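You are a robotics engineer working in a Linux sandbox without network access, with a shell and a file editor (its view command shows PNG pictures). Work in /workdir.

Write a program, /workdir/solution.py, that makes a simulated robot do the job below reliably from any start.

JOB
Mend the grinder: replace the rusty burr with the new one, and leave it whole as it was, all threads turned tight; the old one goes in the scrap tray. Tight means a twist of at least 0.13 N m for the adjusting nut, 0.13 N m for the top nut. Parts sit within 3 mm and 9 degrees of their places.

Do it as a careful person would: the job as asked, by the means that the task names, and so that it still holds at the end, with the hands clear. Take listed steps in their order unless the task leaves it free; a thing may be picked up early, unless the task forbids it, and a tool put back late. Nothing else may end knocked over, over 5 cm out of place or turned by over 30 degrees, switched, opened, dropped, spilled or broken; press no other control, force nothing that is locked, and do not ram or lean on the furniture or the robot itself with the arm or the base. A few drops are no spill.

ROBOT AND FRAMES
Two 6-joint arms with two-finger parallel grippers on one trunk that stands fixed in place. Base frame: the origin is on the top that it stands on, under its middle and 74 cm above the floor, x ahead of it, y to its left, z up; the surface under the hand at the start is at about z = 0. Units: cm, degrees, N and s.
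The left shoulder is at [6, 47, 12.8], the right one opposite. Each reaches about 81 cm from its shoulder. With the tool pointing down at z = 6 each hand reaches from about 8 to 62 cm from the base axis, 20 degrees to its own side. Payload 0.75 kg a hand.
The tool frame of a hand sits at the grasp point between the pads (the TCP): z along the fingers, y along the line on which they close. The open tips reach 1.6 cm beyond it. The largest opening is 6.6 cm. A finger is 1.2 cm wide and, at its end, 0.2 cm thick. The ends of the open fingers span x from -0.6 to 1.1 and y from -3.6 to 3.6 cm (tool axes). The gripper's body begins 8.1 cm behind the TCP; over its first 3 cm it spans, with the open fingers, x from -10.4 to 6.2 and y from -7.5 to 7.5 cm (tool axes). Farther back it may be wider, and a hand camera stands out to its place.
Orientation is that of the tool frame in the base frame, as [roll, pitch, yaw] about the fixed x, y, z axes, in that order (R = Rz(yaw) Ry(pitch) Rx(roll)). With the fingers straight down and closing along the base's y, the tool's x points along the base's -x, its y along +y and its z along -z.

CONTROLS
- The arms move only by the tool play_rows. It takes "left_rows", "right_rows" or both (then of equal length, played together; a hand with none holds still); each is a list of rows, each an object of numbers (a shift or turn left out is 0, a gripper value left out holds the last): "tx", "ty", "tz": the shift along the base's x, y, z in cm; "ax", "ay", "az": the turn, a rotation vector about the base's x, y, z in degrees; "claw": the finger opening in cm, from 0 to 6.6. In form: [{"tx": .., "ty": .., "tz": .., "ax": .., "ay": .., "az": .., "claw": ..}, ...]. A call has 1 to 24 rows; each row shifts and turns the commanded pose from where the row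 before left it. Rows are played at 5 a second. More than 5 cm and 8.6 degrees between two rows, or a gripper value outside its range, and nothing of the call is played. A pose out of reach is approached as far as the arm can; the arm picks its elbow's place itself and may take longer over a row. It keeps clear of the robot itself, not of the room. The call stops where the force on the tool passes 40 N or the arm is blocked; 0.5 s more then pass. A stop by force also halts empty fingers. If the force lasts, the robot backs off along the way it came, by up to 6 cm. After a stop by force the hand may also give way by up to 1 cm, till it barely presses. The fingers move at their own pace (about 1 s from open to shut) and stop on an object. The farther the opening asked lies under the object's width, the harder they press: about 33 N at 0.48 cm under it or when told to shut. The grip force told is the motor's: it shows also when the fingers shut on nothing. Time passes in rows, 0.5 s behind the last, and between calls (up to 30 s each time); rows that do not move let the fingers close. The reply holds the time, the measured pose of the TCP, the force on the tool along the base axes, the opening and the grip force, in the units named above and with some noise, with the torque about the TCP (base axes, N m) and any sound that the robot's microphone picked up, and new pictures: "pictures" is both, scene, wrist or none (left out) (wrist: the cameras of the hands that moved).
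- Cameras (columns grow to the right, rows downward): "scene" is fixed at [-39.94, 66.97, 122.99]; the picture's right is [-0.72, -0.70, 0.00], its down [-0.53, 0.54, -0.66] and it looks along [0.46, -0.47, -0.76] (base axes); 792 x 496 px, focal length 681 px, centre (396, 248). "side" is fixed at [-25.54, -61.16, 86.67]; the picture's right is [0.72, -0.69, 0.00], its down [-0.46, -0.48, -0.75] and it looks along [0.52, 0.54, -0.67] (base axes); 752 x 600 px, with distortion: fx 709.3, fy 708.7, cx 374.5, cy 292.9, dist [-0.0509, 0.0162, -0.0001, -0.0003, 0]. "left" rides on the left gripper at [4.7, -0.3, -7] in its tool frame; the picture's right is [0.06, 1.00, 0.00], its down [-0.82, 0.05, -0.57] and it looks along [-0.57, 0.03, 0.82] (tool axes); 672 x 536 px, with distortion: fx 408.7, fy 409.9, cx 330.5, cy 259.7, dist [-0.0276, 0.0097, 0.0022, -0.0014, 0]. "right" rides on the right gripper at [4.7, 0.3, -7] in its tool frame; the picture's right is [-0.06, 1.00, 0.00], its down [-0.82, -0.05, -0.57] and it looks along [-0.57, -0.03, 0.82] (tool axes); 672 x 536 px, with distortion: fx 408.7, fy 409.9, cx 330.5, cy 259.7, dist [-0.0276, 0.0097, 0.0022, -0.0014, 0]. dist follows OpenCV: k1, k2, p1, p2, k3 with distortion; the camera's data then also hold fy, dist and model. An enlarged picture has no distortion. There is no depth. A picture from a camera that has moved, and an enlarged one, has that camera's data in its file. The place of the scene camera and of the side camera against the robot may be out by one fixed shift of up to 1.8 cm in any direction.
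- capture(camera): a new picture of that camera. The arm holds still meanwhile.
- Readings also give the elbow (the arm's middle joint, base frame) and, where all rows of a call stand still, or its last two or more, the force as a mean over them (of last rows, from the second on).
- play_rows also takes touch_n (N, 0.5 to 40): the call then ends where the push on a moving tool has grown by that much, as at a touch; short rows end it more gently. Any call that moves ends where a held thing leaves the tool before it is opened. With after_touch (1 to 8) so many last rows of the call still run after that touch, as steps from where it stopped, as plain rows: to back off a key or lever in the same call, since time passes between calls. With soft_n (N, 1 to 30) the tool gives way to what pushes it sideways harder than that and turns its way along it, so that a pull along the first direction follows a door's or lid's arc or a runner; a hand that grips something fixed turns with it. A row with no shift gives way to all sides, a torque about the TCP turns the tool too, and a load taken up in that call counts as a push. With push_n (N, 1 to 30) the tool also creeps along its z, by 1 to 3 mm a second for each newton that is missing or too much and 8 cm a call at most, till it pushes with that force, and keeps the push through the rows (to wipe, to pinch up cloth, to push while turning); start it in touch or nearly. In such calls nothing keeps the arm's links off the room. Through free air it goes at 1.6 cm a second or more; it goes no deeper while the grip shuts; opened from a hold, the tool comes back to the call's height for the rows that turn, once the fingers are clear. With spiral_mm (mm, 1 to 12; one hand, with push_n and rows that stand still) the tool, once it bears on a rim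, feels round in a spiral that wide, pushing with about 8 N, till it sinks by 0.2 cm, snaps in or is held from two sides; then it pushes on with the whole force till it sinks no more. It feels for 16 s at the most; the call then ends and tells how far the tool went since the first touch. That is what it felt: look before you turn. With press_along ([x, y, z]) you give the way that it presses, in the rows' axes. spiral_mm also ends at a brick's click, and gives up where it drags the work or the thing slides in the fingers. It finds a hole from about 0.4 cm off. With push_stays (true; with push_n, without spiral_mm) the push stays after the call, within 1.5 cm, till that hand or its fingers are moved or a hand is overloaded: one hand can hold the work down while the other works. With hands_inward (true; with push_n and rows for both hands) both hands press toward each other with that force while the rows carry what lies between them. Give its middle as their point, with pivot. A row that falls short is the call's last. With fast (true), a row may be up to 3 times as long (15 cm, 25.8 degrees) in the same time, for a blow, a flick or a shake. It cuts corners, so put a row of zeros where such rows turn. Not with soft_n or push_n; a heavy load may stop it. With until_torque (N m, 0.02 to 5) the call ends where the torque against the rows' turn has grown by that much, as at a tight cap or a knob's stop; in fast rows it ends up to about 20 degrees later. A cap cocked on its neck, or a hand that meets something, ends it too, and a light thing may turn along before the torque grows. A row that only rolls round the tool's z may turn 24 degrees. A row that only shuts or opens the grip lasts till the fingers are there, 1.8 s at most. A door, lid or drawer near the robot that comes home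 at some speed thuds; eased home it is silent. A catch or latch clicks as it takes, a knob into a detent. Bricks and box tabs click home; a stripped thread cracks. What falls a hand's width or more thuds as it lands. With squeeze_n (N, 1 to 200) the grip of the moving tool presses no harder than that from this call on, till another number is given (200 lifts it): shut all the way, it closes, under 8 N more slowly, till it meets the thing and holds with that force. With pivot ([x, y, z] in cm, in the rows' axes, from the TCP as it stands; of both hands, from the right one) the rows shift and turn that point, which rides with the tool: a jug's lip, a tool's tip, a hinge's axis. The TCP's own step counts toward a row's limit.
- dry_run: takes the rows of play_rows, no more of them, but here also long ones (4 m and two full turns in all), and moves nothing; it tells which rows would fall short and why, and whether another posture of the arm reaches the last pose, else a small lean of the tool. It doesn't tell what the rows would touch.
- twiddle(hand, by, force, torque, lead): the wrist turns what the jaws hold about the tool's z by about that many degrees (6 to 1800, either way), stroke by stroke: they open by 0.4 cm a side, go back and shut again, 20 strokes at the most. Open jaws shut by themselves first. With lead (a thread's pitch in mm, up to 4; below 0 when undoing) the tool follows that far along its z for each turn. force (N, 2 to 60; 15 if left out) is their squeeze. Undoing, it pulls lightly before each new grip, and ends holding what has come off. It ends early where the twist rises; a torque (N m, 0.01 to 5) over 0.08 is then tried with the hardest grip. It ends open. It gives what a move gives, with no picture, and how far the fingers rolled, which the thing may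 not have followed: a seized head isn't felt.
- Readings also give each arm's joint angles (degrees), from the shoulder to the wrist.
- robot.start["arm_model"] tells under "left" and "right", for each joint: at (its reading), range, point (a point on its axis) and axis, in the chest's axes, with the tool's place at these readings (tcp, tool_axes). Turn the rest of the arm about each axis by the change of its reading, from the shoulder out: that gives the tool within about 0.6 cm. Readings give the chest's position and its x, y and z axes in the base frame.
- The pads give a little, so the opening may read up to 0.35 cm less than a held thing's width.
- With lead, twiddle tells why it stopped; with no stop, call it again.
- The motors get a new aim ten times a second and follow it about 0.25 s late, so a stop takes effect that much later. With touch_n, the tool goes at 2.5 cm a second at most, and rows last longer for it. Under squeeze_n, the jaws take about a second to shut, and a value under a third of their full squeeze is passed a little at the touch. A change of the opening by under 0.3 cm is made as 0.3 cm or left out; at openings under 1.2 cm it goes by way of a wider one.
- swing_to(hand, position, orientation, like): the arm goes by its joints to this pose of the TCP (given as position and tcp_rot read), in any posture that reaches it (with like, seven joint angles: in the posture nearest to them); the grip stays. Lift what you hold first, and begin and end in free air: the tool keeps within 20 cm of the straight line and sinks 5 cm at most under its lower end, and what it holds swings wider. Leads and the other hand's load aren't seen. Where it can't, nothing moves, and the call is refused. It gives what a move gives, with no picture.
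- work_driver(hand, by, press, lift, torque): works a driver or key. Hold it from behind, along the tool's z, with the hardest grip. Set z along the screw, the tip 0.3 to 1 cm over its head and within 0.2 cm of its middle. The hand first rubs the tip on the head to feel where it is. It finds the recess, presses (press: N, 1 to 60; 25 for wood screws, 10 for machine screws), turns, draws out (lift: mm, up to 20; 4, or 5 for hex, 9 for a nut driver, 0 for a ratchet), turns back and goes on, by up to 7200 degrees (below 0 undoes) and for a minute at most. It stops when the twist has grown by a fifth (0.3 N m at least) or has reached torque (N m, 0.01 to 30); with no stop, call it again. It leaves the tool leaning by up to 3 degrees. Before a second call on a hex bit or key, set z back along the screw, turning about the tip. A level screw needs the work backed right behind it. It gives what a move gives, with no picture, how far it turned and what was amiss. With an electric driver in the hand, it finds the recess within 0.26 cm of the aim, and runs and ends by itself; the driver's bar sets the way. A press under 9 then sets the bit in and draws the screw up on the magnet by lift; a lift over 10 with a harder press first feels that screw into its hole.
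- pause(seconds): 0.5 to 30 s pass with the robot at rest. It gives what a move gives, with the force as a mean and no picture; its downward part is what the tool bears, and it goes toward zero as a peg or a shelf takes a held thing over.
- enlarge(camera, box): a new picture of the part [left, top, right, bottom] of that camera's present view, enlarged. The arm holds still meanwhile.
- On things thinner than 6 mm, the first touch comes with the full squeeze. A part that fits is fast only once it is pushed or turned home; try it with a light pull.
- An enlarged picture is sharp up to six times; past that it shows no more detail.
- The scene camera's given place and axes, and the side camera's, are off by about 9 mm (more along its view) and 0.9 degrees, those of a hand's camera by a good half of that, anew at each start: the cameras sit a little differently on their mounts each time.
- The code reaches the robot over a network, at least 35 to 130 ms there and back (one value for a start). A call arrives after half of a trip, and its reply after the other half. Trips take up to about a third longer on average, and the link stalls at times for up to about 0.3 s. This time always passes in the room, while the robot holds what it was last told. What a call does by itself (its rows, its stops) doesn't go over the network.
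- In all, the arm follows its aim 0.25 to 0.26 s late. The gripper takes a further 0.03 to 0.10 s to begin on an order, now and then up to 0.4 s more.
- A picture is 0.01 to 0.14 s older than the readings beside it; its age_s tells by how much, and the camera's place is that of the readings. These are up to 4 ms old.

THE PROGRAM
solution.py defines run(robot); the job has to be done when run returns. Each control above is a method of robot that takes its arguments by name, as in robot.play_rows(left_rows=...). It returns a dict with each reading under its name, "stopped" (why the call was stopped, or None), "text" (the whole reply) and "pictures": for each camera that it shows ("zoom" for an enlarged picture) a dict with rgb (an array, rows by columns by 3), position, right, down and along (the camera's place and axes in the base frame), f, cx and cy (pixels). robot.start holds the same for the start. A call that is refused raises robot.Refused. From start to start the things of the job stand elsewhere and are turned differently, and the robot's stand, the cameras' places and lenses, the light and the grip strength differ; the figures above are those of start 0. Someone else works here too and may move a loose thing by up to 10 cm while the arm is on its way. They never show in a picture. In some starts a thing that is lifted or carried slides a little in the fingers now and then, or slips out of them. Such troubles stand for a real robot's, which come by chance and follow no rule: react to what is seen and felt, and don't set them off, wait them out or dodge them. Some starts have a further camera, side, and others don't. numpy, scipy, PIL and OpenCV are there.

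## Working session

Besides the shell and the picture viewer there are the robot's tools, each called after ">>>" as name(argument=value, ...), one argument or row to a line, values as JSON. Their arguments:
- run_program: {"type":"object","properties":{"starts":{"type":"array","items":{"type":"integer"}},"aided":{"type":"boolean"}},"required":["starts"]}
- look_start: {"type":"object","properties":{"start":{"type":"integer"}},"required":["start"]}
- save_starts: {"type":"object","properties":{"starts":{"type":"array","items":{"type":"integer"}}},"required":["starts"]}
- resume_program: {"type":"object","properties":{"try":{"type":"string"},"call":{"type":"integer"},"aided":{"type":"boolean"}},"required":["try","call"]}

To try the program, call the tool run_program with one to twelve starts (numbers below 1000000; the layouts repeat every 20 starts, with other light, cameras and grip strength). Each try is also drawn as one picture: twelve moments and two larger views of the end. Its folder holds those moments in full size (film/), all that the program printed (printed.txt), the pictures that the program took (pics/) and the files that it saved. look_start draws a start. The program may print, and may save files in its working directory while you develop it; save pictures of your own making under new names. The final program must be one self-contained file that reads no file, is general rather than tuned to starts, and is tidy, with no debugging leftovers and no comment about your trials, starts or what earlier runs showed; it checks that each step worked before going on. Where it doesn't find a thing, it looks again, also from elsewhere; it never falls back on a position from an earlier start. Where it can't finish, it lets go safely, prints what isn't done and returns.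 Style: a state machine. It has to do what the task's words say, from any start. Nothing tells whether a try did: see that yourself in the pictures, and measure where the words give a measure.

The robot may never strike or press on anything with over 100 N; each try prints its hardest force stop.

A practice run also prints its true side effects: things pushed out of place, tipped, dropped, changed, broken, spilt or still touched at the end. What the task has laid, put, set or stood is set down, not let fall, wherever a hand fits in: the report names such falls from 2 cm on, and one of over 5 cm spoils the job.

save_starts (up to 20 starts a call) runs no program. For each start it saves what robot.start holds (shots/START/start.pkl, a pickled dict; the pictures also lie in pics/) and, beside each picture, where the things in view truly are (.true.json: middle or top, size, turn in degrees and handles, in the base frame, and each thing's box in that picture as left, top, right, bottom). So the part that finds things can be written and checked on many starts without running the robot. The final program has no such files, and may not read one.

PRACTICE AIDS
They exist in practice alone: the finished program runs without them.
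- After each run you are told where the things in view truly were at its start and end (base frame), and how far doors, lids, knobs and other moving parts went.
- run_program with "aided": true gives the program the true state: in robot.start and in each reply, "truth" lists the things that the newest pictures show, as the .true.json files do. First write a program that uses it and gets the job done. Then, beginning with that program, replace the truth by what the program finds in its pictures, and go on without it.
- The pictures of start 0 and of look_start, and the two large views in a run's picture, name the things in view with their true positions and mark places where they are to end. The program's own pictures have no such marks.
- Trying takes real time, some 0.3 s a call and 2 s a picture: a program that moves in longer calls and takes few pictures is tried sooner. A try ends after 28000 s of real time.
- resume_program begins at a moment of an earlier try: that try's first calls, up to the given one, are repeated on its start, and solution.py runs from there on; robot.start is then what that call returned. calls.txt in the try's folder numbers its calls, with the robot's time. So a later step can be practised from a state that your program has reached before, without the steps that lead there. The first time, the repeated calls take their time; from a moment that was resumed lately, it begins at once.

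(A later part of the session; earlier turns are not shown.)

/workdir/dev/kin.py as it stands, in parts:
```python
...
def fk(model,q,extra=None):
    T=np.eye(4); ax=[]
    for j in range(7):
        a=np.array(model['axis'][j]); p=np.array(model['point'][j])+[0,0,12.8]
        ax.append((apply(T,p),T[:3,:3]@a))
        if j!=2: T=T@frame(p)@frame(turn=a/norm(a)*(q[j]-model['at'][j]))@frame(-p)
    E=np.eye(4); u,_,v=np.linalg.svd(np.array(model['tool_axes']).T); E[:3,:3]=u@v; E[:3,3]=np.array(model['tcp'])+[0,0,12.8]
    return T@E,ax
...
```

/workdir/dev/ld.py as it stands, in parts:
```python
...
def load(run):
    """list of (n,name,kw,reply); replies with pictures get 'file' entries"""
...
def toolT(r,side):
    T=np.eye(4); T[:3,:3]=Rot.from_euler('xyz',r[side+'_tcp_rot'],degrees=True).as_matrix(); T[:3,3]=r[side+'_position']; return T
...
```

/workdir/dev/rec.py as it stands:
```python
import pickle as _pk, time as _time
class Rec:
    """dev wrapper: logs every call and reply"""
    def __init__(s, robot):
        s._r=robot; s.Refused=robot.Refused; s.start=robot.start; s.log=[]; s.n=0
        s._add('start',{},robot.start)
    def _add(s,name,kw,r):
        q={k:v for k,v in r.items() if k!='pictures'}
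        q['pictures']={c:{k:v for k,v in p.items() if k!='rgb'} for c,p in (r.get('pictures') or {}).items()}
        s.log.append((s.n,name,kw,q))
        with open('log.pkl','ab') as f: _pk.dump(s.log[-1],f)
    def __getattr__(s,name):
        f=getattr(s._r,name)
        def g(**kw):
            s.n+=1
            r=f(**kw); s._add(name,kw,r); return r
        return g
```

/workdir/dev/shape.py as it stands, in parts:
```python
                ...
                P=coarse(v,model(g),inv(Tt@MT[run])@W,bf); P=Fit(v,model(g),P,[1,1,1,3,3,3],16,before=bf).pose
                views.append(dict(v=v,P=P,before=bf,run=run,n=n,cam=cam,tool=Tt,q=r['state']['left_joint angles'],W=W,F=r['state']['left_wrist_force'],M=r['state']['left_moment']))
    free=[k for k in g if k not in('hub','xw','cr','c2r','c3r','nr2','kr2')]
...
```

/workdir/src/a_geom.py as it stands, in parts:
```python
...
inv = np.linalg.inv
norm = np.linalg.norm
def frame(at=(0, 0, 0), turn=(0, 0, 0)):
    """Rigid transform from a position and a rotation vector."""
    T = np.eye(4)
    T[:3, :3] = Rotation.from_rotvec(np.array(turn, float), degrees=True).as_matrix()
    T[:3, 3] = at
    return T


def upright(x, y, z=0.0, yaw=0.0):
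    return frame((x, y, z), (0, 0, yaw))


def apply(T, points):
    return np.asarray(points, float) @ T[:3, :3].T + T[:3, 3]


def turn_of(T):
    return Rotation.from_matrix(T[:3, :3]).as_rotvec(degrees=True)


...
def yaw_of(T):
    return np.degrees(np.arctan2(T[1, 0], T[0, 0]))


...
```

```bash
cd /workdir/dev; cat > fric.py <<'E'
from kin import *
def ik(am,T,q):
    q=np.array(q,float)
    for _ in range(8):
        C,ax=fk(am,q); J=np.array([np.r_[np.cross(a,C[:3,3]-p)*np.pi/180,a] for p,a in ax]).T
        q+=np.linalg.pinv(J)@np.r_[T[:3,3]-C[:3,3],turn_of(T@inv(C))]
    return q
if __name__=='__main__':
    L=load('/workdir/runs/003_start3'); am=L[0][3]['arm_model']['left']
    C=toolT(L[0][3],'left')
    for n,name,kw,r in L[1:62]:
        if name!='play_rows': continue
        for row in kw['left_rows']:
            C[:3,3]+=[row.get(k,0) for k in('tx','ty','tz')]; C[:3,:3]=frame(turn=[row.get(k,0) for k in('ax','ay','az')])[:3,:3]@C[:3,:3]
        T=toolT(r,'left'); q=ik(am,T,r['left_joint angles']); qc=ik(am,C,q); i=[0,1,3,4,5,6]
        print(n,(C[:3,3]-T[:3,3]).round(2),q[i].round(2),(qc-q)[i].round(2),r['left_wrist_force'])
E
python3 fric.py
```

```text
1 [ 0.14 -0.39  0.12] [ 58.64  13.17  62.96   0.72 104.82  -0.02] [ 0.45  0.29 -0.66 -0.72 -0.53 -0.02] [-2.2, 4.7, -2.0]
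2 [ 0.07 -0.36  0.18] [ 58.93  13.65  62.15   0.21 104.36  -0.16] [ 0.6   0.1  -0.49 -0.93 -0.6   0.1 ] [-2.1, 4.5, -3.1]
3 [-0.07 -0.25  0.1 ] [ 59.    13.73  61.75   0.   104.37  -0.15] [ 0.69 -0.17  0.06 -0.94 -0.68  0.2 ] [-1.6, 2.9, -1.4]
4 [-0.15  0.01  0.22] [ 59.17  13.76  62.1    0.   103.89   0.03] [ 0.6  -0.47  0.25 -0.94 -0.27  0.13] [2.5, -3.1, 3.4]
6 [-0.05  0.01  0.22] [ 59.17  13.76  62.1    0.   103.89   0.03] [ 0.48 -0.35  0.09 -0.93 -0.22  0.02] [-1.1, 1.2, -0.8]
7 [0.05 0.01 0.22] [ 59.17  13.76  62.1    0.   103.89   0.03] [ 0.36 -0.24 -0.09 -0.93 -0.17 -0.1 ] [-0.4, 1.5, -1.2]
8 [0.14 0.03 0.22] [ 59.18  13.73  62.15   0.   103.77   0.03] [ 0.24 -0.09 -0.3  -0.93 -0.01 -0.22] [0.1, 0.1, 0.8]
9 [0.21 0.01 0.22] [ 59.13  13.72  62.15   0.   103.77  -0.12] [ 0.18  0.04 -0.48 -0.93  0.04 -0.19] [-0.4, 0.7, 0.9]
10 [ 0.28 -0.01  0.26] [ 59.08  13.7   62.27   0.   103.68  -0.17] [ 0.11  0.18 -0.77 -0.93  0.19 -0.26] [-1.5, 2.9, -3.1]
11 [ 0.22 -0.02  0.2 ] [ 58.88  13.82  61.97   0.   103.76  -0.36] [ 0.19  0.18 -0.65 -0.93  0.17 -0.19] [-3.2, 5.1, -2.8]
12 [ 0.07 -0.    0.18] [ 58.84  13.85  61.89   0.   103.71  -0.4 ] [ 0.35  0.03 -0.39 -0.93  0.16 -0.02] [-2.1, 3.3, -2.8]
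13 [-0.03  0.01  0.18] [ 58.85  13.87  61.86   0.   103.72  -0.3 ] [ 0.46 -0.11 -0.18 -0.93  0.1  -0.01] [-1.3, 2.4, -1.2]
14 [-0.13  0.01  0.18] [ 58.85  13.87  61.86   0.   103.72  -0.3 ] [ 0.57 -0.23 -0.01 -0.93  0.05  0.11] [0.8, -1.0, 1.1]
15 [-0.16  0.02  0.25] [ 58.93  13.85  62.03   0.   103.67  -0.21] [ 0.6  -0.33 -0.01 -0.93  0.05  0.13] [1.7, -3.1, 2.8]
16 [-0.09  0.1   0.32] [ 59.19  13.93  62.06   0.   103.77   0.05] [ 0.47 -0.52  0.13 -0.93 -0.1  -0.  ] [2.3, -2.7, 2.5]
17 [-0.13  0.11  0.42] [ 59.27  13.9   62.29   0.   103.66   0.12] [ 0.51 -0.61  0.07 -0.94 -0.04  0.04] [1.8, -2.9, 2.5]
18 [-0.11  0.18  0.61] [ 59.27  13.87  62.71   0.   103.47   0.13] [ 0.44 -0.79 -0.06 -0.93  0.05 -0.03] [3.1, -5.0, 2.9]
19 [-0.11  0.28  0.61] [ 59.27  13.87  62.71   0.   103.47   0.13] [ 0.37 -0.99  0.23 -0.93 -0.03 -0.1 ] [3.1, -4.8, 2.1]
20 [-0.08  0.31  0.74] [ 59.25  13.87  62.97   0.   103.51   0.11] [ 0.31 -1.18  0.25 -0.93 -0.16 -0.15] [3.3, -5.4, 3.5]
21 [-0.03  0.34  0.77] [ 59.26  13.65  63.34   0.   103.36   0.02] [ 0.23 -1.17  0.16 -0.93 -0.09 -0.13] [2.5, -6.0, 3.6]
22 [0.02 0.36 0.72] [ 59.27  13.46  63.51   0.   103.37   0.02] [ 0.16 -1.17  0.27 -0.93 -0.19 -0.2 ] [2.5, -6.4, 3.9]
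23 [0.06 0.39 0.7 ] [ 59.27  13.21  63.84   0.   103.2    0.02] [ 0.09 -1.11  0.22 -0.93 -0.1  -0.27] [4.0, -5.3, 2.3]
24 [0.06 0.29 0.7 ] [ 59.27  13.21  63.84   0.   103.2    0.02] [ 0.16 -0.92 -0.06 -0.93 -0.02 -0.2 ] [3.3, -4.9, 2.6]
25 [0.06 0.19 0.7 ] [ 59.27  13.21  63.84   0.   103.2    0.02] [ 0.23 -0.72 -0.34 -0.93  0.06 -0.13] [0.1, -2.5, 1.1]
26 [0.06 0.09 0.7 ] [ 59.27  13.21  63.84   0.   103.2    0.02] [ 0.3  -0.52 -0.62 -0.93  0.15 -0.06] [0.1, -0.3, -1.6]
27 [ 0.06 -0.01  0.69] [ 59.27  13.21  63.81   0.   103.23   0.02] [ 0.37 -0.33 -0.88 -0.93  0.21  0.01] [-0.9, 0.2, -0.6]
28 [ 0.04 -0.11  0.5 ] [ 59.34  13.18  63.49  -0.2  103.38   0.05] [ 0.37 -0.09 -0.84 -0.73  0.14  0.05] [-1.3, 3.8, -2.2]
29 [ 0.03 -0.14  0.28] [ 59.38  13.21  63.01  -0.21 103.53   0.08] [ 0.4   0.08 -0.65 -0.73  0.09  0.08] [-1.1, 4.1, -3.1]
30 [ 0.06 -0.1   0.09] [ 59.44  13.26  62.37  -0.21 103.92   0.15] [ 0.34  0.09 -0.29 -0.73 -0.08  0.01] [-2.4, 4.9, -4.2]
31 [ 0.09 -0.13  0.19] [ 59.45  13.25  62.39  -0.21 104.02   0.16] [ 0.32  0.16 -0.6  -0.73  0.05 -0.  ] [-2.3, 3.8, -3.4]
32 [ 0.1  -0.17  0.2 ] [ 59.44  13.21  62.27  -0.21 104.18   0.14] [ 0.34  0.26 -0.77 -0.73  0.11  0.01] [-2.0, 3.1, -3.0]
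33 [ 0.12 -0.16  0.12] [ 59.47  13.23  61.88  -0.21 104.44   0.17] [ 0.31  0.3  -0.66 -0.73  0.07 -0.02] [-3.0, 5.4, -3.7]
34 [ 0.09 -0.15  0.17] [ 59.44  13.4   61.53  -0.21 104.72   0.14] [ 0.33  0.2  -0.61 -0.73  0.02  0.  ] [-3.5, 4.0, -3.8]
35 [ 0.08 -0.07  0.08] [ 59.48  13.62  60.85  -0.21 105.09   0.19] [ 0.29  0.05 -0.22 -0.73 -0.12 -0.04] [-2.8, 4.2, -3.7]
36 [ 0.07 -0.07 -0.02] [ 59.47  13.63  60.83  -0.21 105.09   0.17] [ 0.3  -0.03  0.09 -0.73 -0.35 -0.03] [-0.2, 0.8, 0.5]
37 [ 0.05 -0.03 -0.12] [ 59.48  13.65  60.8   -0.21 105.     0.18] [ 0.3  -0.12  0.41 -0.73 -0.49 -0.03] [0.3, -0.6, 2.4]
38 [ 0.01  0.02 -0.16] [ 59.46  13.68  60.88  -0.21 104.79   0.17] [ 0.31 -0.21  0.63 -0.73 -0.51 -0.01] [0.7, -1.9, 2.2]
39 [ 0.03 -0.02 -0.03] [ 59.46  13.67  61.34  -0.21 104.64   0.16] [ 0.32 -0.27  0.45 -0.73 -0.58 -0.01] [1.7, -2.3, 2.4]
40 [ 0.02 -0.    0.12] [ 59.46  13.65  61.86  -0.21 104.24   0.17] [ 0.31 -0.31  0.22 -0.73 -0.4  -0.01] [1.1, -3.2, 1.6]
41 [ 0.02 -0.    0.02] [ 59.46  13.65  61.86  -0.21 104.24   0.17] [ 0.31 -0.37  0.5  -0.73 -0.62 -0.  ] [1.6, -2.6, 1.8]
43 [0.09 0.14 0.19] [ 59.36  13.63  62.38  -0.21 104.14   0.07] [ 0.04 -0.55  0.42 -0.52 -0.46 -0.11] [1.9, -3.9, 1.7]
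44 [-0.03  0.16  0.43] [ 59.05  13.66  62.48  -0.21 104.11  -0.24] [ 0.07 -0.75  0.23 -0.31 -0.28  0.08] [1.2, -2.3, 1.5]
46 [-0.01  0.07  0.63] [58.9  12.17 72.28  0.3  96.3  -0.31] [ 0.25 -1.11  0.34 -0.6  -0.73  0.4 ] [2.5, -4.4, 2.1]
47 [-0.02  0.05  0.76] [58.92 11.9  72.53  0.3  95.72  0.1 ] [ 0.42 -1.12  0.12 -0.92 -0.59  0.26] [2.6, -5.5, 0.8]
49 [-0.09  0.01  0.47] [58.88 11.36 78.22  0.2  90.17 -0.26] [ 0.63 -1.02  0.53 -1.11 -0.8   0.57] [2.4, -4.0, 1.4]
50 [-0.11 -0.03  0.38] [59.08 11.23 78.78 -0.1  89.64 -0.06] [ 0.63 -0.69  0.24 -1.01 -0.44  0.59] [1.6, -3.5, 1.6]
52 [ 0.21 -0.24  0.3 ] [59.41 11.07 69.44 -0.21 98.65  0.24] [ 0.3   0.81 -1.71 -0.82  0.91  0.12] [-2.4, 4.0, -3.4]
53 [ 0.02 -0.13  0.13] [ 59.77  12.36  67.3   -1.26 100.53  45.31] [ 0.1   0.28 -0.64 -0.07  0.3   0.14] [-2.1, 4.8, -3.6]
55 [ 0.09 -0.14  0.09] [ 59.95  13.16  66.09  -1.48 102.06  90.03] [-0.3   0.18 -0.45  0.62 -0.03  0.27] [-2.6, 4.4, -3.0]
57 [ 0.2  -0.09  0.13] [ 59.8   13.75  65.34  -0.83 103.01 135.  ] [-0.61 -0.15 -0.06  0.94 -0.57  0.03] [-1.7, 3.7, -3.0]
59 [-0.06 -0.23  0.14] [ 59.02  14.15  64.79  -0.04 103.63 174.47] [-0.26 -0.91  1.    1.06 -1.8   5.31] [-1.0, 0.8, -0.4]
61 [-0.2   0.1   0.71] [59.27 12.84 67.74 -0.42 99.64 -4.35] [ 0.45 -0.96 -0.01 -0.6  -0.09  4.71] [2.9, -6.1, 1.5]
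```

```bash
cd /workdir/dev; cat > fric2.py <<'E'
from fric import *
L=load('/workdir/runs/003_start3'); am=L[0][3]['arm_model']['left']
C=toolT(L[0][3],'left'); D=[];TT=[];Q=[]; i=[0,1,3,4,5,6]
for n,name,kw,r in L[1:58]:
    if name!='play_rows': continue
    for row in kw['left_rows']:
        C[:3,3]+=[row.get(k,0) for k in('tx','ty','tz')]; C[:3,:3]=frame(turn=[row.get(k,0) for k in('ax','ay','az')])[:3,:3]@C[:3,:3]
    T=toolT(r,'left'); q=ik(am,T,r['left_joint angles']); qc=ik(am,C,q); _,ax=fk(am,q)
    tau=np.array([np.cross(a,T[:3,3]-p)@r['left_wrist_force']/100+a@r['left_moment'] for p,a in ax])
    D.append((qc-q)[i]);TT.append(-tau[i]);Q.append(q[i])
D,TT,Q=map(np.array,(D,TT,Q))
im=np.full((800,1500,3),255,np.uint8)
for j in range(6):
    print(j,np.polyfit(D[:,j],TT[:,j],1).round(2),np.corrcoef(D[:,j],TT[:,j])[0,1].round(2),TT[:,j].min().round(2),TT[:,j].max().round(2))
    ox,oy=250+500*(j%3),200+400*(j//3); s=170/abs(TT[:,j]).max()
    cv2.line(im,(ox-240,oy),(ox+240,oy),(0,0,0));cv2.line(im,(ox,oy-190),(ox,oy+190),(0,0,0))
    for k in range(1,len(D)):
        dq=Q[k,j]-Q[k-1,j]; c=(0,0,255) if dq>.08 else (255,0,0) if dq<-.08 else (0,0,0)
        cv2.putText(im,str(k),(int(ox+D[k,j]*180)-5,int(oy-TT[k,j]*s)+4),0,.35,c)
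cv2.imwrite('/workdir/v/a.png',im)
E
python3 fric2.py
```

```text
0 [-0.01 -0.  ] -0.01 -0.5 0.47
1 [-0.49 -0.24] -0.53 -0.85 0.77
2 [1.94 0.26] 0.75 -1.78 1.89
3 [0.08 0.02] 0.29 -0.3 0.16
4 [-0.7  -0.12] -0.3 -1.19 1.21
5 [0.   0.01] 0.02 -0.04 0.07
```

View /workdir/v/a.png

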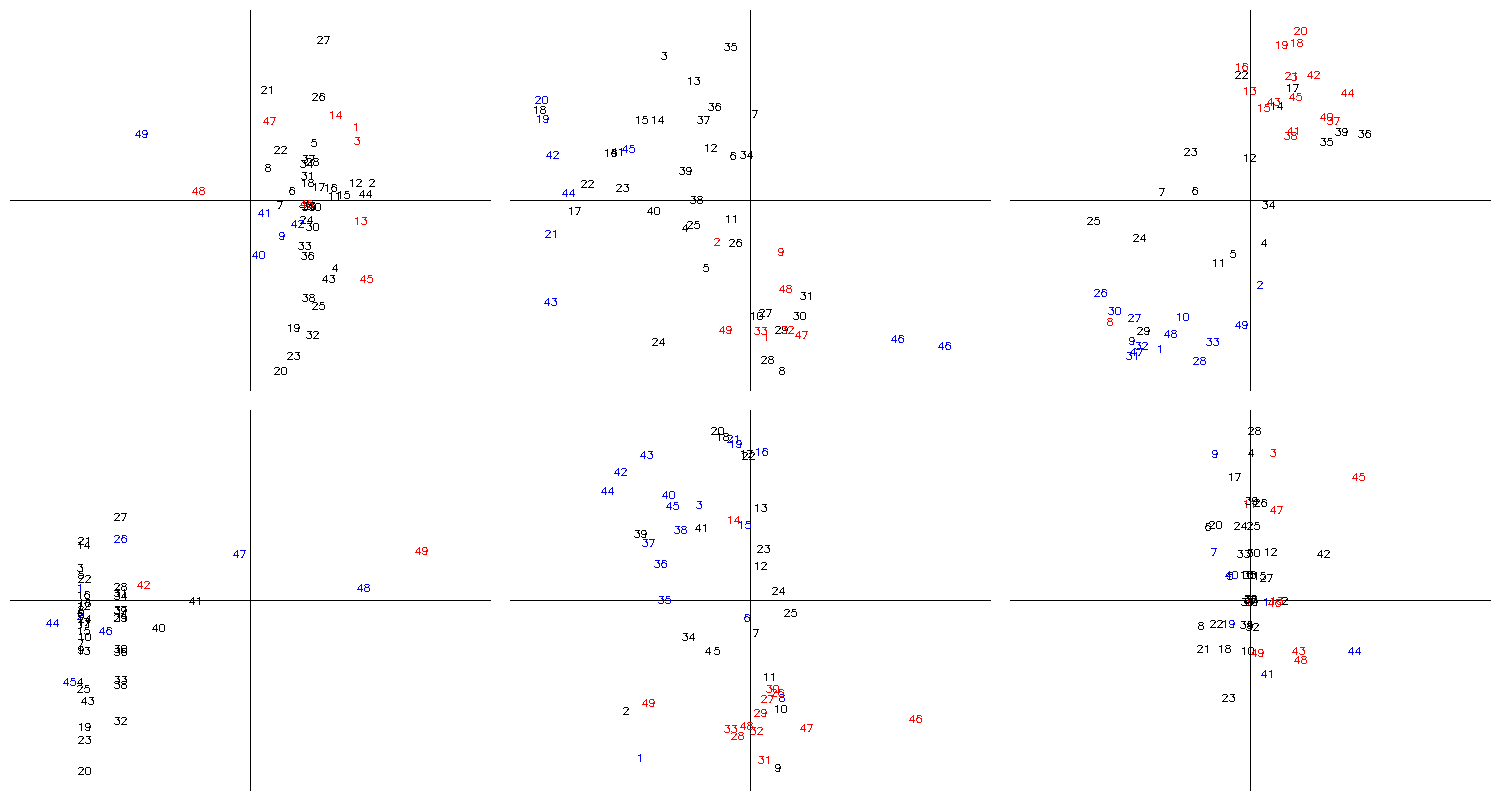

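```bash
cd /workdir; cat > dev/base1.py <<'E'
np.set_printoptions(precision=2,suppress=True,linewidth=170)
MOV=[0,1,3,4,5,6]
def down(p,yaw): return upright(*p,yaw)@frame(turn=(0,180,0))
class Arm:
    def __init__(s,robot,side):
        s.robot=robot; s.side=side; m=robot.start['arm_model'][side]
        s.ax=np.array(m['axis'])[MOV]; s.ax/=norm(s.ax,axis=1)[:,None]; s.pt=np.array(m['point'])[MOV]+[0,0,12.8]; s.at=np.array(m['at'])[MOV]
        s.E=np.eye(4); u,_,v=np.linalg.svd(np.array(m['tool_axes']).T); s.E[:3,:3]=u@v; s.E[:3,3]=np.array(m['tcp'])+[0,0,12.8]
        s.up(robot.start); s.C=s.T.copy()
    def fk(s,q,jac=False):
        T=np.eye(4); A=[]
        for a,p,d in zip(s.ax,s.pt,q-s.at):
            A.append((apply(T,p),T[:3,:3]@a)); T=T@frame(p,a*d)@frame(-p)
        T=T@s.E
        return (T,np.array([np.r_[np.cross(a,T[:3,3]-p)*np.pi/180,a] for p,a in A]).T) if jac else T
    def ik(s,T,q):
        q=np.array(q,float)
        for _ in range(8):
            C,J=s.fk(q,True); q+=np.linalg.solve(J,np.r_[T[:3,3]-C[:3,3],turn_of(T@inv(C))])
        return q
    def up(s,r):
        s.r=r; s.T=np.eye(4); s.T[:3,3]=r[s.side+'_position']; s.T[:3,:3]=Rotation.from_euler('xyz',r[s.side+'_tcp_rot'],degrees=True).as_matrix()
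        s.F=np.array(r[s.side+'_wrist_force']); s.M=np.array(r[s.side+'_moment']); s.w=r[s.side+'_opening']; s.g=r[s.side+'_grip_force']; s.q0=np.array(r[s.side+'_joint angles'])[MOV]
        s.q=s.ik(s.T,s.q0)
        return r
    def path(s,Ts,claw=None,**kw):
        rows=[]
        for T in Ts:
            rows.append(dict(zip(['tx','ty','tz','ax','ay','az'],map(float,np.r_[T[:3,3]-s.C[:3,3],turn_of(T@inv(s.C))])))); s.C=T
            if claw is not None: rows[-1]['claw']=claw
        while rows:
            r=s.up(s.robot.play_rows(**{s.side+'_rows':rows[:24]},**kw)); rows=rows[24:]
            if r['stopped']: break
        return r
    def to(s,T,step=2.5,**kw):
        d=T[:3,3]-s.C[:3,3]; a=turn_of(T@inv(s.C)); n=int(max(1,np.ceil(norm(d)/step),np.ceil(norm(a)/8)))
        return s.path([frame(s.C[:3,3]+d*k/n,a*k/n)@frame(turn=turn_of(s.C)) for k in range(1,n+1)],**kw)
    def show(s,t=''):
        print(t,'t',s.r['time'],'p',s.T[:3,3],'yaw %.1f'%yaw_of(s.T),'F',s.F,'M',s.M,'w',s.w,s.g,'q',s.q,s.r['stopped'] or '')
def truth(r): return {t['name']:t for t in r.get('truth',[])}
E
cat > dev/e3.py <<'E'
def run(robot):
    robot=Rec(robot); out={}
    A=Arm(robot,'left')
    A.to(down((27,11,25),-59)); q0=A.ik(A.C,A.q)
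    for j in range(6):
        rec=[]
        for d in np.r_[np.arange(0,2,.15),np.arange(2,-2,-.15),np.arange(-2,2,.15),0]:
            q=q0.copy(); q[j]+=d; A.path([A.fk(q)]); rec.append(np.r_[d,A.q-q0])
        out[j]=np.array(rec)
    rng=np.random.default_rng(0); band=np.array([.3,.7,.6,1.0,.5,.25])
    for name,amp,per in (('none',np.zeros(4),1),('d1',np.linspace(2.5,0,24),1),('d2',np.linspace(2.2,0,24),2),('d3',np.linspace(2,0,24),3),('d4',np.linspace(4,0,24),1)):
        rec=[]
        for t in range(8):
            qt=q0+rng.normal(size=6)*1.5
            A.path([A.fk(qt)]*2)
            A.path([A.fk(qt+a*band*(1 if (k//per)%2 else -1)) for k,a in enumerate(amp)]); rec.append(A.q-qt)
        print(name,np.mean(rec,0),np.std(rec,0))
    _pk.dump(out,open('hyst.pkl','wb'))
E
cat src/a_geom.py dev/rec.py dev/base1.py dev/e3.py > solution.py
cat > dev/plot.py <<'E'
import cv2,numpy as np
def plot(series,cols=3,w=500,h=380,out='/workdir/v/a.png'):
    """series: list of list of (x,y) arrays"""
    rows=(len(series)+cols-1)//cols; im=np.full((rows*h,cols*w,3),255,np.uint8); C=[(0,0,255),(255,0,0),(0,150,0),(200,0,200),(0,150,200),(90,90,90)]
    for k,S in enumerate(series):
        X=np.concatenate([s[0] for s in S]);Y=np.concatenate([s[1] for s in S]); ox,oy=(k%cols)*w,(k//cols)*h
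        f=lambda x,y:np.c_[ox+50+(x-X.min())/(np.ptp(X)+1e-9)*(w-70),oy+h-30-(y-Y.min())/(np.ptp(Y)+1e-9)*(h-50)].astype(np.int32)
        for t in np.linspace(0,1,5):
            x=X.min()+t*np.ptp(X);y=Y.min()+t*np.ptp(Y); p=f(np.array([x]),np.array([y]))[0].tolist()
            cv2.line(im,(p[0],oy+20),(p[0],oy+h-30),(220,220,220));cv2.line(im,(ox+50,p[1]),(ox+w-20,p[1]),(220,220,220))
            cv2.putText(im,'%.2f'%x,(p[0]-15,oy+h-12),0,.4,(0,0,0));cv2.putText(im,'%.2f'%y,(ox+2,p[1]),0,.4,(0,0,0))
        for c,s in zip(C,S):
            P=f(np.array(s[0]),np.array(s[1])); cv2.polylines(im,[P],False,c)
            for p in P: cv2.circle(im,tuple(p.tolist()),2,c,-1)
    cv2.imwrite(out,im)
E
```

```text
(no output)
```

>>> run_program(
  starts=[3],
)

```text
start 3: the program crashed; ended at 348 s after 433 calls; force stops 0; side effects: none; picture: runs/005_start3/film.png
truly, at the start (base frame, cm): grinder middle [27.2, 11.2, 9.3], turned -105.0 degrees; burr middle [12.9, -10.0, 1.8], turned -121.0 degrees; hopper cover middle [27.5, 11.1, 12.2], turned -105.0 degrees; locking collar middle [27.5, 11.1, 15.5], turned -105.0 degrees; grinder crank middle [26.4, 7.0, 17.9], turned -105.0 degrees; adjusting nut middle [27.5, 11.1, 14.6], turned -105.0 degrees; top nut middle [27.5, 11.1, 18.4], turned -105.0 degrees; boxmill scrap top [30.6, -9.0, 0.4], turned -120.0 degrees; leaflet middle [53.7, 23.5, 13.3], turned -108.0 degrees; scrap tray middle [30.6, -9.0, 1.1], turned -120.0 degrees
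truly, at the end (base frame, cm): grinder middle [27.2, 11.2, 9.3], turned -105.0 degrees; burr middle [12.9, -10.0, 1.8], turned -121.0 degrees; hopper cover middle [27.5, 11.1, 12.2], turned -105.0 degrees; locking collar middle [27.5, 11.1, 15.5], turned -105.0 degrees; grinder crank middle [26.4, 7.0, 17.9], turned -105.0 degrees; adjusting nut middle [27.5, 11.1, 14.6], turned -105.0 degrees; top nut middle [27.5, 11.1, 18.4], turned -105.0 degrees; boxmill scrap top [30.6, -9.0, 0.4], turned -120.0 degrees; scrap tray middle [30.6, -9.0, 1.1], turned -120.0 degrees; leaflet middle [53.7, 23.5, 13.3], turned -108.0 degrees
none [-0.54  0.44  0.22  0.87  0.3  -0.3 ] [0.09 0.7  0.39 0.17 0.28 0.21]
Traceback (most recent call last):
  File "solution.py", line 129, in run
    A.path([A.fk(qt+a*band*(1 if (k//per)%2 else -1)) for k,a in enumerate(amp)]); rec.append(A.q-qt)
    ~~~~~~^^^^^^^^^^^^^^^^^^^^^^^^^^^^^^^^^^^^^^^^^^^^^^^^^^^^^^^^^^^^^^^^^^^^^^^
  File "solution.py", line 105, in path
    r=s.up(s.robot.play_rows(**{s.side+'_rows':rows[:24]},**kw)); rows=rows[24:]
           ~~~~~~~~~~~~~~~~~^^^^^^^^^^^^^^^^^^^^^^^^^^^^^^^^^^^
  File "solution.py", line 72, in g
    r=f(**kw); s._add(name,kw,r); return r
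Refused: row 2 steps farther than a row can; nothing moved
```

```bash
cd /workdir/dev; python3 -c "
from plot import *; import pickle
o=pickle.load(open('/workdir/runs/005_start3/hyst.pkl','rb'))
plot([[(o[j][:,0],o[j][:,1+j])] for j in range(6)])"
```

```text
Traceback (most recent call last):
  File "<string>", line 3, in <module>
    o=pickle.load(open('/workdir/runs/005_start3/hyst.pkl','rb'))
                  ~~~~^^^^^^^^^^^^^^^^^^^^^^^^^^^^^^^^^^^^^^^^^^
FileNotFoundError: [Errno 2] No such file or directory: '/workdir/runs/005_start3/hyst.pkl'
```

View /workdir/v/a.png

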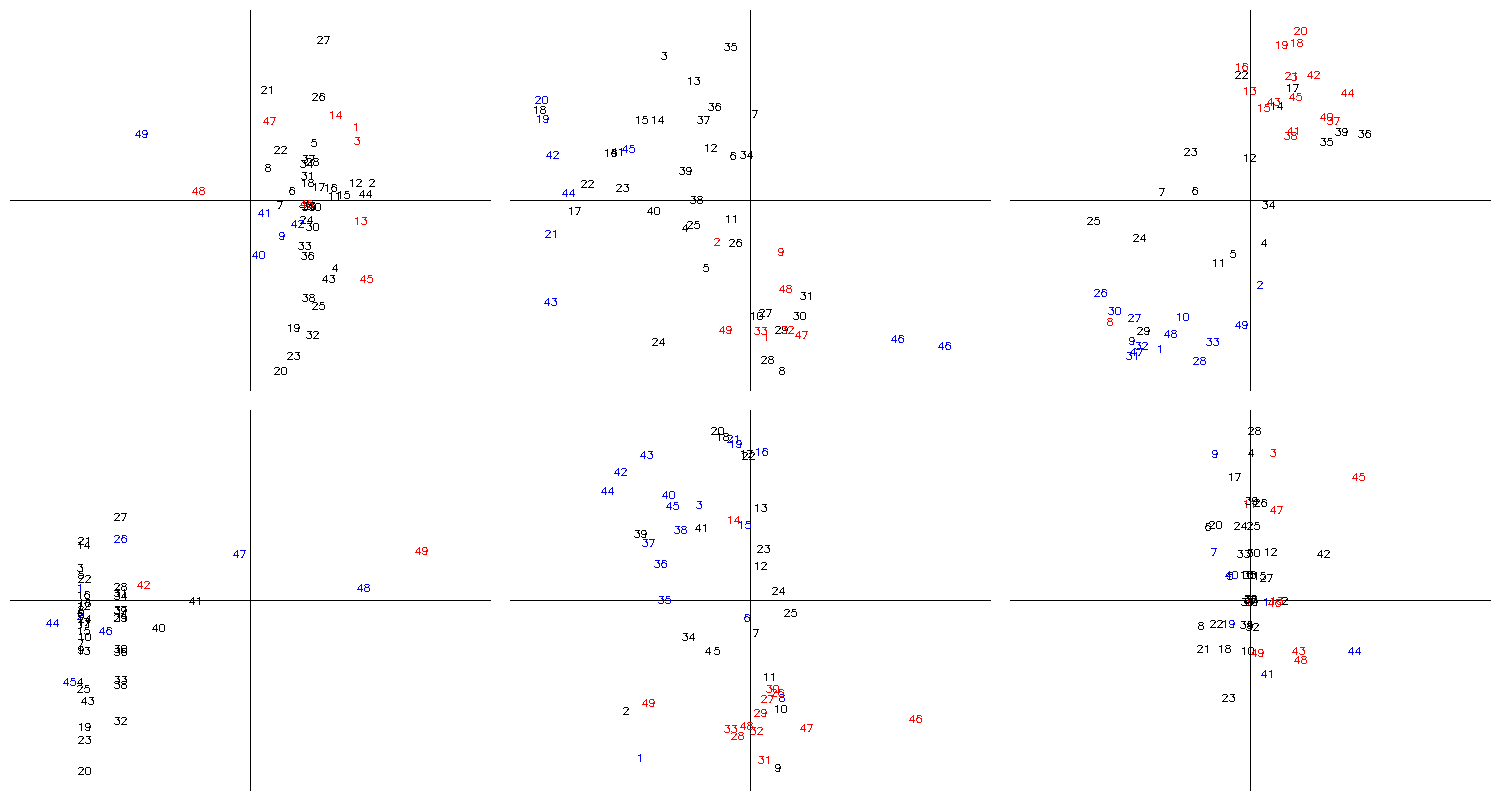

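```bash
cd /workdir/dev; cat > h.py <<'E'
from gm import *; from plot import *
exec(open('base1.py').read())
L=load('/workdir/runs/005_start3')
class R: start=L[0][3]
A=Arm(R,'left'); A.up(L[1][3]); q0=A.ik(down((27,11,25),-59),A.q)
ds=np.r_[np.arange(0,2,.15),np.arange(2,-2,-.15),np.arange(-2,2,.15),0]; k=2; S=[]
for j in range(6):
    rec=[]
    for d in ds: A.up(L[k][3]); k+=1; rec.append(A.q-q0)
    rec=np.array(rec); S.append([(ds,rec[:,j])]); print(j,np.ptp(rec,axis=0))
plot(S)
E
python3 h.py
```

```text
0 [3.33 0.52 0.73 0.21 0.29 0.45]
1 [0.13 3.08 0.37 0.12 0.54 0.23]
2 [0.23 0.38 3.97 0.23 0.56 0.27]
3 [0.27 0.09 1.15 3.53 0.6  0.4 ]
4 [0.12 0.13 0.43 0.31 3.35 0.23]
5 [0.05 0.06 0.09 0.23 0.15 3.58]
```

View /workdir/v/a.png

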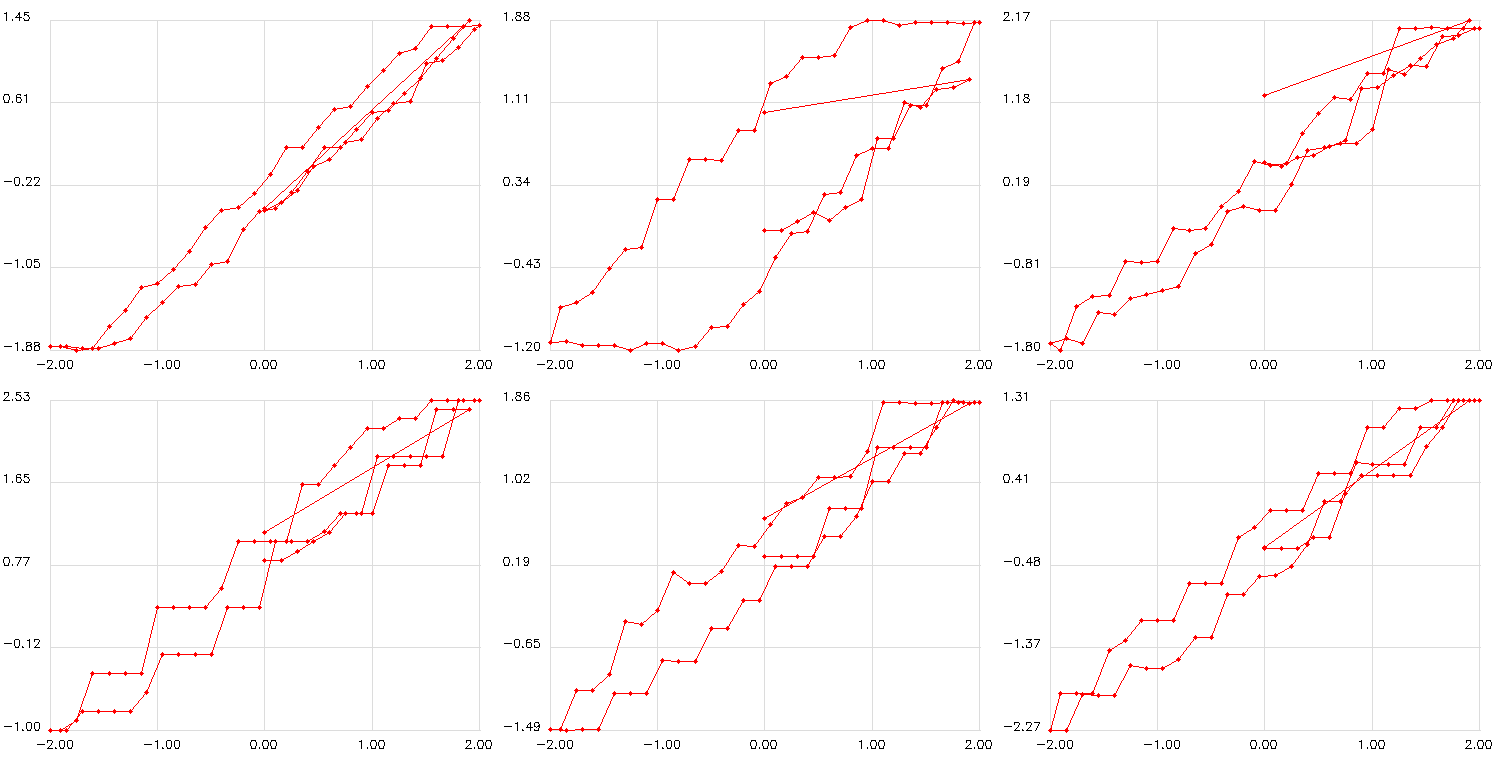

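```bash
cd /workdir; cat > dev/e3.py <<'E'
def run(robot):
    robot=Rec(robot); out={}
    A=Arm(robot,'left')
    A.to(down((27,11,25),-59)); q0=A.ik(A.C,A.q)
    rng=np.random.default_rng(0); band=np.array([.25,.7,-.4,.4,-.35,.3])
    for name,amp,per in (('d1',np.linspace(2.5,0,24),1),('d2',np.linspace(2.2,0.3,24),2),('d3',np.linspace(2,0.3,24),3),('d4',np.linspace(4,0,24),1),('d5',np.linspace(1.6,0.4,12),1),('d6',np.linspace(2.5,1,24),1)):
        rec=[];cart=[]
        for t in range(10):
            qt=q0+rng.normal(size=6)*.8
            A.path([A.fk(qt)]*2+[A.fk(qt+a*band*(1 if (k//per)%2 else -1)) for k,a in enumerate(amp[:21])]+[A.fk(qt)]); rec.append(A.q-qt); cart.append(A.T[:3,3]-A.C[:3,3])
        print(name,np.mean(rec,0),np.std(rec,0),np.mean(cart,0),np.std(cart,0))
    for step in (.1,.3):
      for t in range(3):
        A.to(down((27,11,28),-59)); A.to(down((27,11,26),-59),step=step); rec=[]
        for z in (25.5,25,24.5,24,23.5,23,22.5,22):
            A.to(down((27,11,z),-59),step=step); rec.append(A.T[:3,3]-A.C[:3,3])
        print(step,*np.array(rec).T)
E
cat src/a_geom.py dev/rec.py dev/base1.py dev/e3.py > solution.py
```

```text
(no output)
```

>>> run_program(
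  starts=[3,5],
  aided=true,
)

```text
start 3: the program ran to its end; ended at 396 s after 121 calls; force stops 0; side effects: none; picture: runs/006_start3/film.png
truly, at the start (base frame, cm): grinder middle [27.2, 11.2, 9.3], turned -105.0 degrees; burr middle [12.9, -10.0, 1.8], turned -121.0 degrees; hopper cover middle [27.5, 11.1, 12.2], turned -105.0 degrees; locking collar middle [27.5, 11.1, 15.5], turned -105.0 degrees; grinder crank middle [26.4, 7.0, 17.9], turned -105.0 degrees; adjusting nut middle [27.5, 11.1, 14.6], turned -105.0 degrees; top nut middle [27.5, 11.1, 18.4], turned -105.0 degrees; boxmill scrap top [30.6, -9.0, 0.4], turned -120.0 degrees; leaflet middle [53.7, 23.5, 13.3], turned -108.0 degrees; scrap tray middle [30.6, -9.0, 1.1], turned -120.0 degrees
truly, at the end (base frame, cm): grinder middle [27.2, 11.2, 9.3], turned -105.0 degrees; burr middle [12.9, -10.0, 1.8], turned -121.0 degrees; hopper cover middle [27.5, 11.1, 12.2], turned -105.0 degrees; locking collar middle [27.5, 11.1, 15.5], turned -105.0 degrees; grinder crank middle [26.4, 7.0, 17.9], turned -105.0 degrees; adjusting nut middle [27.5, 11.1, 14.6], turned -105.0 degrees; top nut middle [27.5, 11.1, 18.4], turned -105.0 degrees; boxmill scrap top [30.6, -9.0, 0.4], turned -120.0 degrees; scrap tray middle [30.6, -9.0, 1.1], turned -120.0 degrees; leaflet middle [53.7, 23.5, 13.3], turned -108.0 degrees
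d1 [-0.22  0.35  0.32  0.69  0.12 -0.06] [0.08 0.09 0.21 0.06 0.13 0.16] [-0.09  0.01 -0.42] [0.05 0.04 0.1 ]
d2 [-0.16  0.29  0.04  0.71  0.42 -0.08] [0.06 0.17 0.29 0.12 0.21 0.12] [-0.16  0.02 -0.23] [0.07 0.06 0.13]
d3 [-0.12  0.66 -0.66  0.72  0.91  0.02] [0.06 0.12 0.16 0.07 0.12 0.09] [-0.14 -0.08 -0.14] [0.04 0.04 0.07]
d4 [ 0.01  0.75 -0.88  0.82  0.95  0.15] [0.11 0.22 0.23 0.08 0.16 0.16] [-0.22 -0.2  -0.09] [0.08 0.07 0.09]
d5 [-0.03  0.75 -1.    0.83  1.02  0.24] [0.07 0.23 0.25 0.03 0.15 0.09] [-0.19 -0.2  -0.03] [0.07 0.07 0.14]
d6 [ 0.09  0.84 -0.81  0.75  0.94  0.32] [0.07 0.1  0.23 0.1  0.22 0.16] [-0.25 -0.23 -0.19] [0.07 0.05 0.12]
0.1 [-0.12 -0.12 -0.13 -0.17 -0.15 -0.16 -0.21 -0.17] [-0.49 -0.46 -0.49 -0.4  -0.45 -0.4  -0.38 -0.42] [-0.4  -0.45 -0.38 -0.46 -0.25 -0.42 -0.41 -0.39]
0.1 [-0.14 -0.11 -0.15 -0.16 -0.19 -0.16 -0.18 -0.2 ] [-0.47 -0.47 -0.4  -0.42 -0.38 -0.43 -0.36 -0.36] [-0.32 -0.42 -0.46 -0.34 -0.4  -0.43 -0.3  -0.48]
0.1 [-0.1  -0.11 -0.13 -0.14 -0.16 -0.18 -0.17 -0.2 ] [-0.52 -0.49 -0.47 -0.43 -0.37 -0.38 -0.39 -0.37] [-0.41 -0.4  -0.44 -0.39 -0.37 -0.43 -0.4  -0.44]
0.3 [-0.14 -0.16 -0.14 -0.16 -0.19 -0.2  -0.21 -0.2 ] [-0.49 -0.44 -0.46 -0.47 -0.41 -0.42 -0.35 -0.4 ] [-0.5  -0.49 -0.43 -0.4  -0.43 -0.39 -0.38 -0.37]
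0.3 [-0.16 -0.18 -0.17 -0.16 -0.22 -0.19 -0.22 -0.24] [-0.49 -0.45 -0.47 -0.46 -0.41 -0.43 -0.39 -0.36] [-0.48 -0.53 -0.47 -0.47 -0.44 -0.43 -0.54 -0.52]
0.3 [-0.15 -0.14 -0.15 -0.16 -0.2  -0.17 -0.23 -0.22] [-0.47 -0.47 -0.48 -0.47 -0.44 -0.46 -0.38 -0.41] [-0.32 -0.5  -0.58 -0.53 -0.55 -0.52 -0.51 -0.53]

start 5: the program ran to its end; ended at 398 s after 121 calls; force stops 0; side effects: none; picture: runs/006_start5/film.png
truly, at the start (base frame, cm): grinder middle [21.6, 11.5, 9.3], turned -104.0 degrees; burr middle [17.2, -12.3, 1.8], turned 40.0 degrees; hopper cover middle [21.9, 11.5, 12.2], turned -104.0 degrees; locking collar middle [21.9, 11.5, 15.5], turned -104.0 degrees; grinder crank middle [20.9, 7.4, 17.9], turned -104.0 degrees; adjusting nut middle [21.9, 11.5, 14.6], turned -104.0 degrees; top nut middle [21.9, 11.5, 18.4], turned -104.0 degrees; boxmill scrap top [27.9, -11.3, 0.4], turned -88.0 degrees; leaflet middle [52.0, 25.3, 13.3], turned -98.0 degrees; scrap tray middle [27.9, -11.3, 1.1], turned -88.0 degrees
truly, at the end (base frame, cm): grinder middle [21.6, 11.5, 9.3], turned -104.0 degrees; burr middle [17.2, -12.3, 1.8], turned 40.0 degrees; hopper cover middle [21.9, 11.5, 12.2], turned -104.0 degrees; locking collar middle [21.9, 11.5, 15.5], turned -104.0 degrees; grinder crank middle [20.9, 7.4, 17.9], turned -104.0 degrees; adjusting nut middle [21.9, 11.5, 14.6], turned -104.0 degrees; top nut middle [21.9, 11.5, 18.4], turned -104.0 degrees; boxmill scrap top [27.9, -11.3, 0.4], turned -88.0 degrees; scrap tray middle [27.9, -11.3, 1.1], turned -88.0 degrees; leaflet middle [52.0, 25.3, 13.3], turned -98.0 degrees
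d1 [-0.31  0.29  0.37  0.69  0.08 -0.17] [0.08 0.06 0.25 0.07 0.26 0.11] [-0.05  0.05 -0.4 ] [0.05 0.03 0.14]
d2 [-0.24  0.34  0.02  0.71  0.35 -0.15] [0.05 0.08 0.23 0.13 0.23 0.13] [-0.09  0.01 -0.25] [0.05 0.04 0.1 ]
d3 [-0.24  0.54 -0.54  0.6   0.83 -0.08] [0.11 0.07 0.15 0.08 0.18 0.13] [-0.04  0.01 -0.12] [0.07 0.04 0.05]
d4 [-0.07  0.86 -0.87  0.7   0.85  0.13] [0.05 0.15 0.18 0.08 0.13 0.1 ] [-0.1  -0.2  -0.18] [0.04 0.06 0.09]
d5 [-0.12  0.78 -0.97  0.82  0.9   0.08] [0.06 0.21 0.15 0.07 0.12 0.1 ] [-0.11 -0.2  -0.07] [0.04 0.06 0.14]
d6 [-0.11  0.92 -0.92  0.65  0.8   0.11] [0.05 0.04 0.11 0.1  0.13 0.13] [-0.04 -0.22 -0.2 ] [0.03 0.04 0.08]
0.1 [-0.05 -0.07 -0.04 -0.07 -0.08 -0.08 -0.09 -0.09] [-0.43 -0.42 -0.41 -0.37 -0.4  -0.4  -0.37 -0.36] [-0.37 -0.6  -0.59 -0.53 -0.59 -0.49 -0.5  -0.55]
0.1 [-0.05 -0.06 -0.06 -0.06 -0.08 -0.05 -0.07 -0.07] [-0.41 -0.42 -0.44 -0.41 -0.36 -0.41 -0.38 -0.37] [-0.26 -0.45 -0.58 -0.46 -0.56 -0.49 -0.52 -0.53]
0.1 [-0.03 -0.02 -0.02 -0.08 -0.05 -0.09 -0.07 -0.08] [-0.47 -0.45 -0.42 -0.39 -0.4  -0.34 -0.34 -0.35] [-0.37 -0.52 -0.6  -0.59 -0.52 -0.55 -0.51 -0.56]
0.3 [-0.04 -0.04 -0.04 -0.04 -0.06 -0.04 -0.08 -0.08] [-0.43 -0.39 -0.43 -0.4  -0.38 -0.41 -0.34 -0.35] [-0.37 -0.62 -0.58 -0.56 -0.64 -0.54 -0.53 -0.57]
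0.3 [-0.06 -0.03 -0.02 -0.05 -0.07 -0.05 -0.07 -0.08] [-0.41 -0.41 -0.48 -0.39 -0.36 -0.42 -0.39 -0.38] [-0.35 -0.52 -0.51 -0.67 -0.6  -0.63 -0.61 -0.7 ]
0.3 [-0.07 -0.04 -0.03 -0.06 -0.06 -0.09 -0.08 -0.09] [-0.37 -0.42 -0.45 -0.4  -0.39 -0.36 -0.36 -0.36] [-0.35 -0.47 -0.58 -0.63 -0.68 -0.67 -0.65 -0.64]
```

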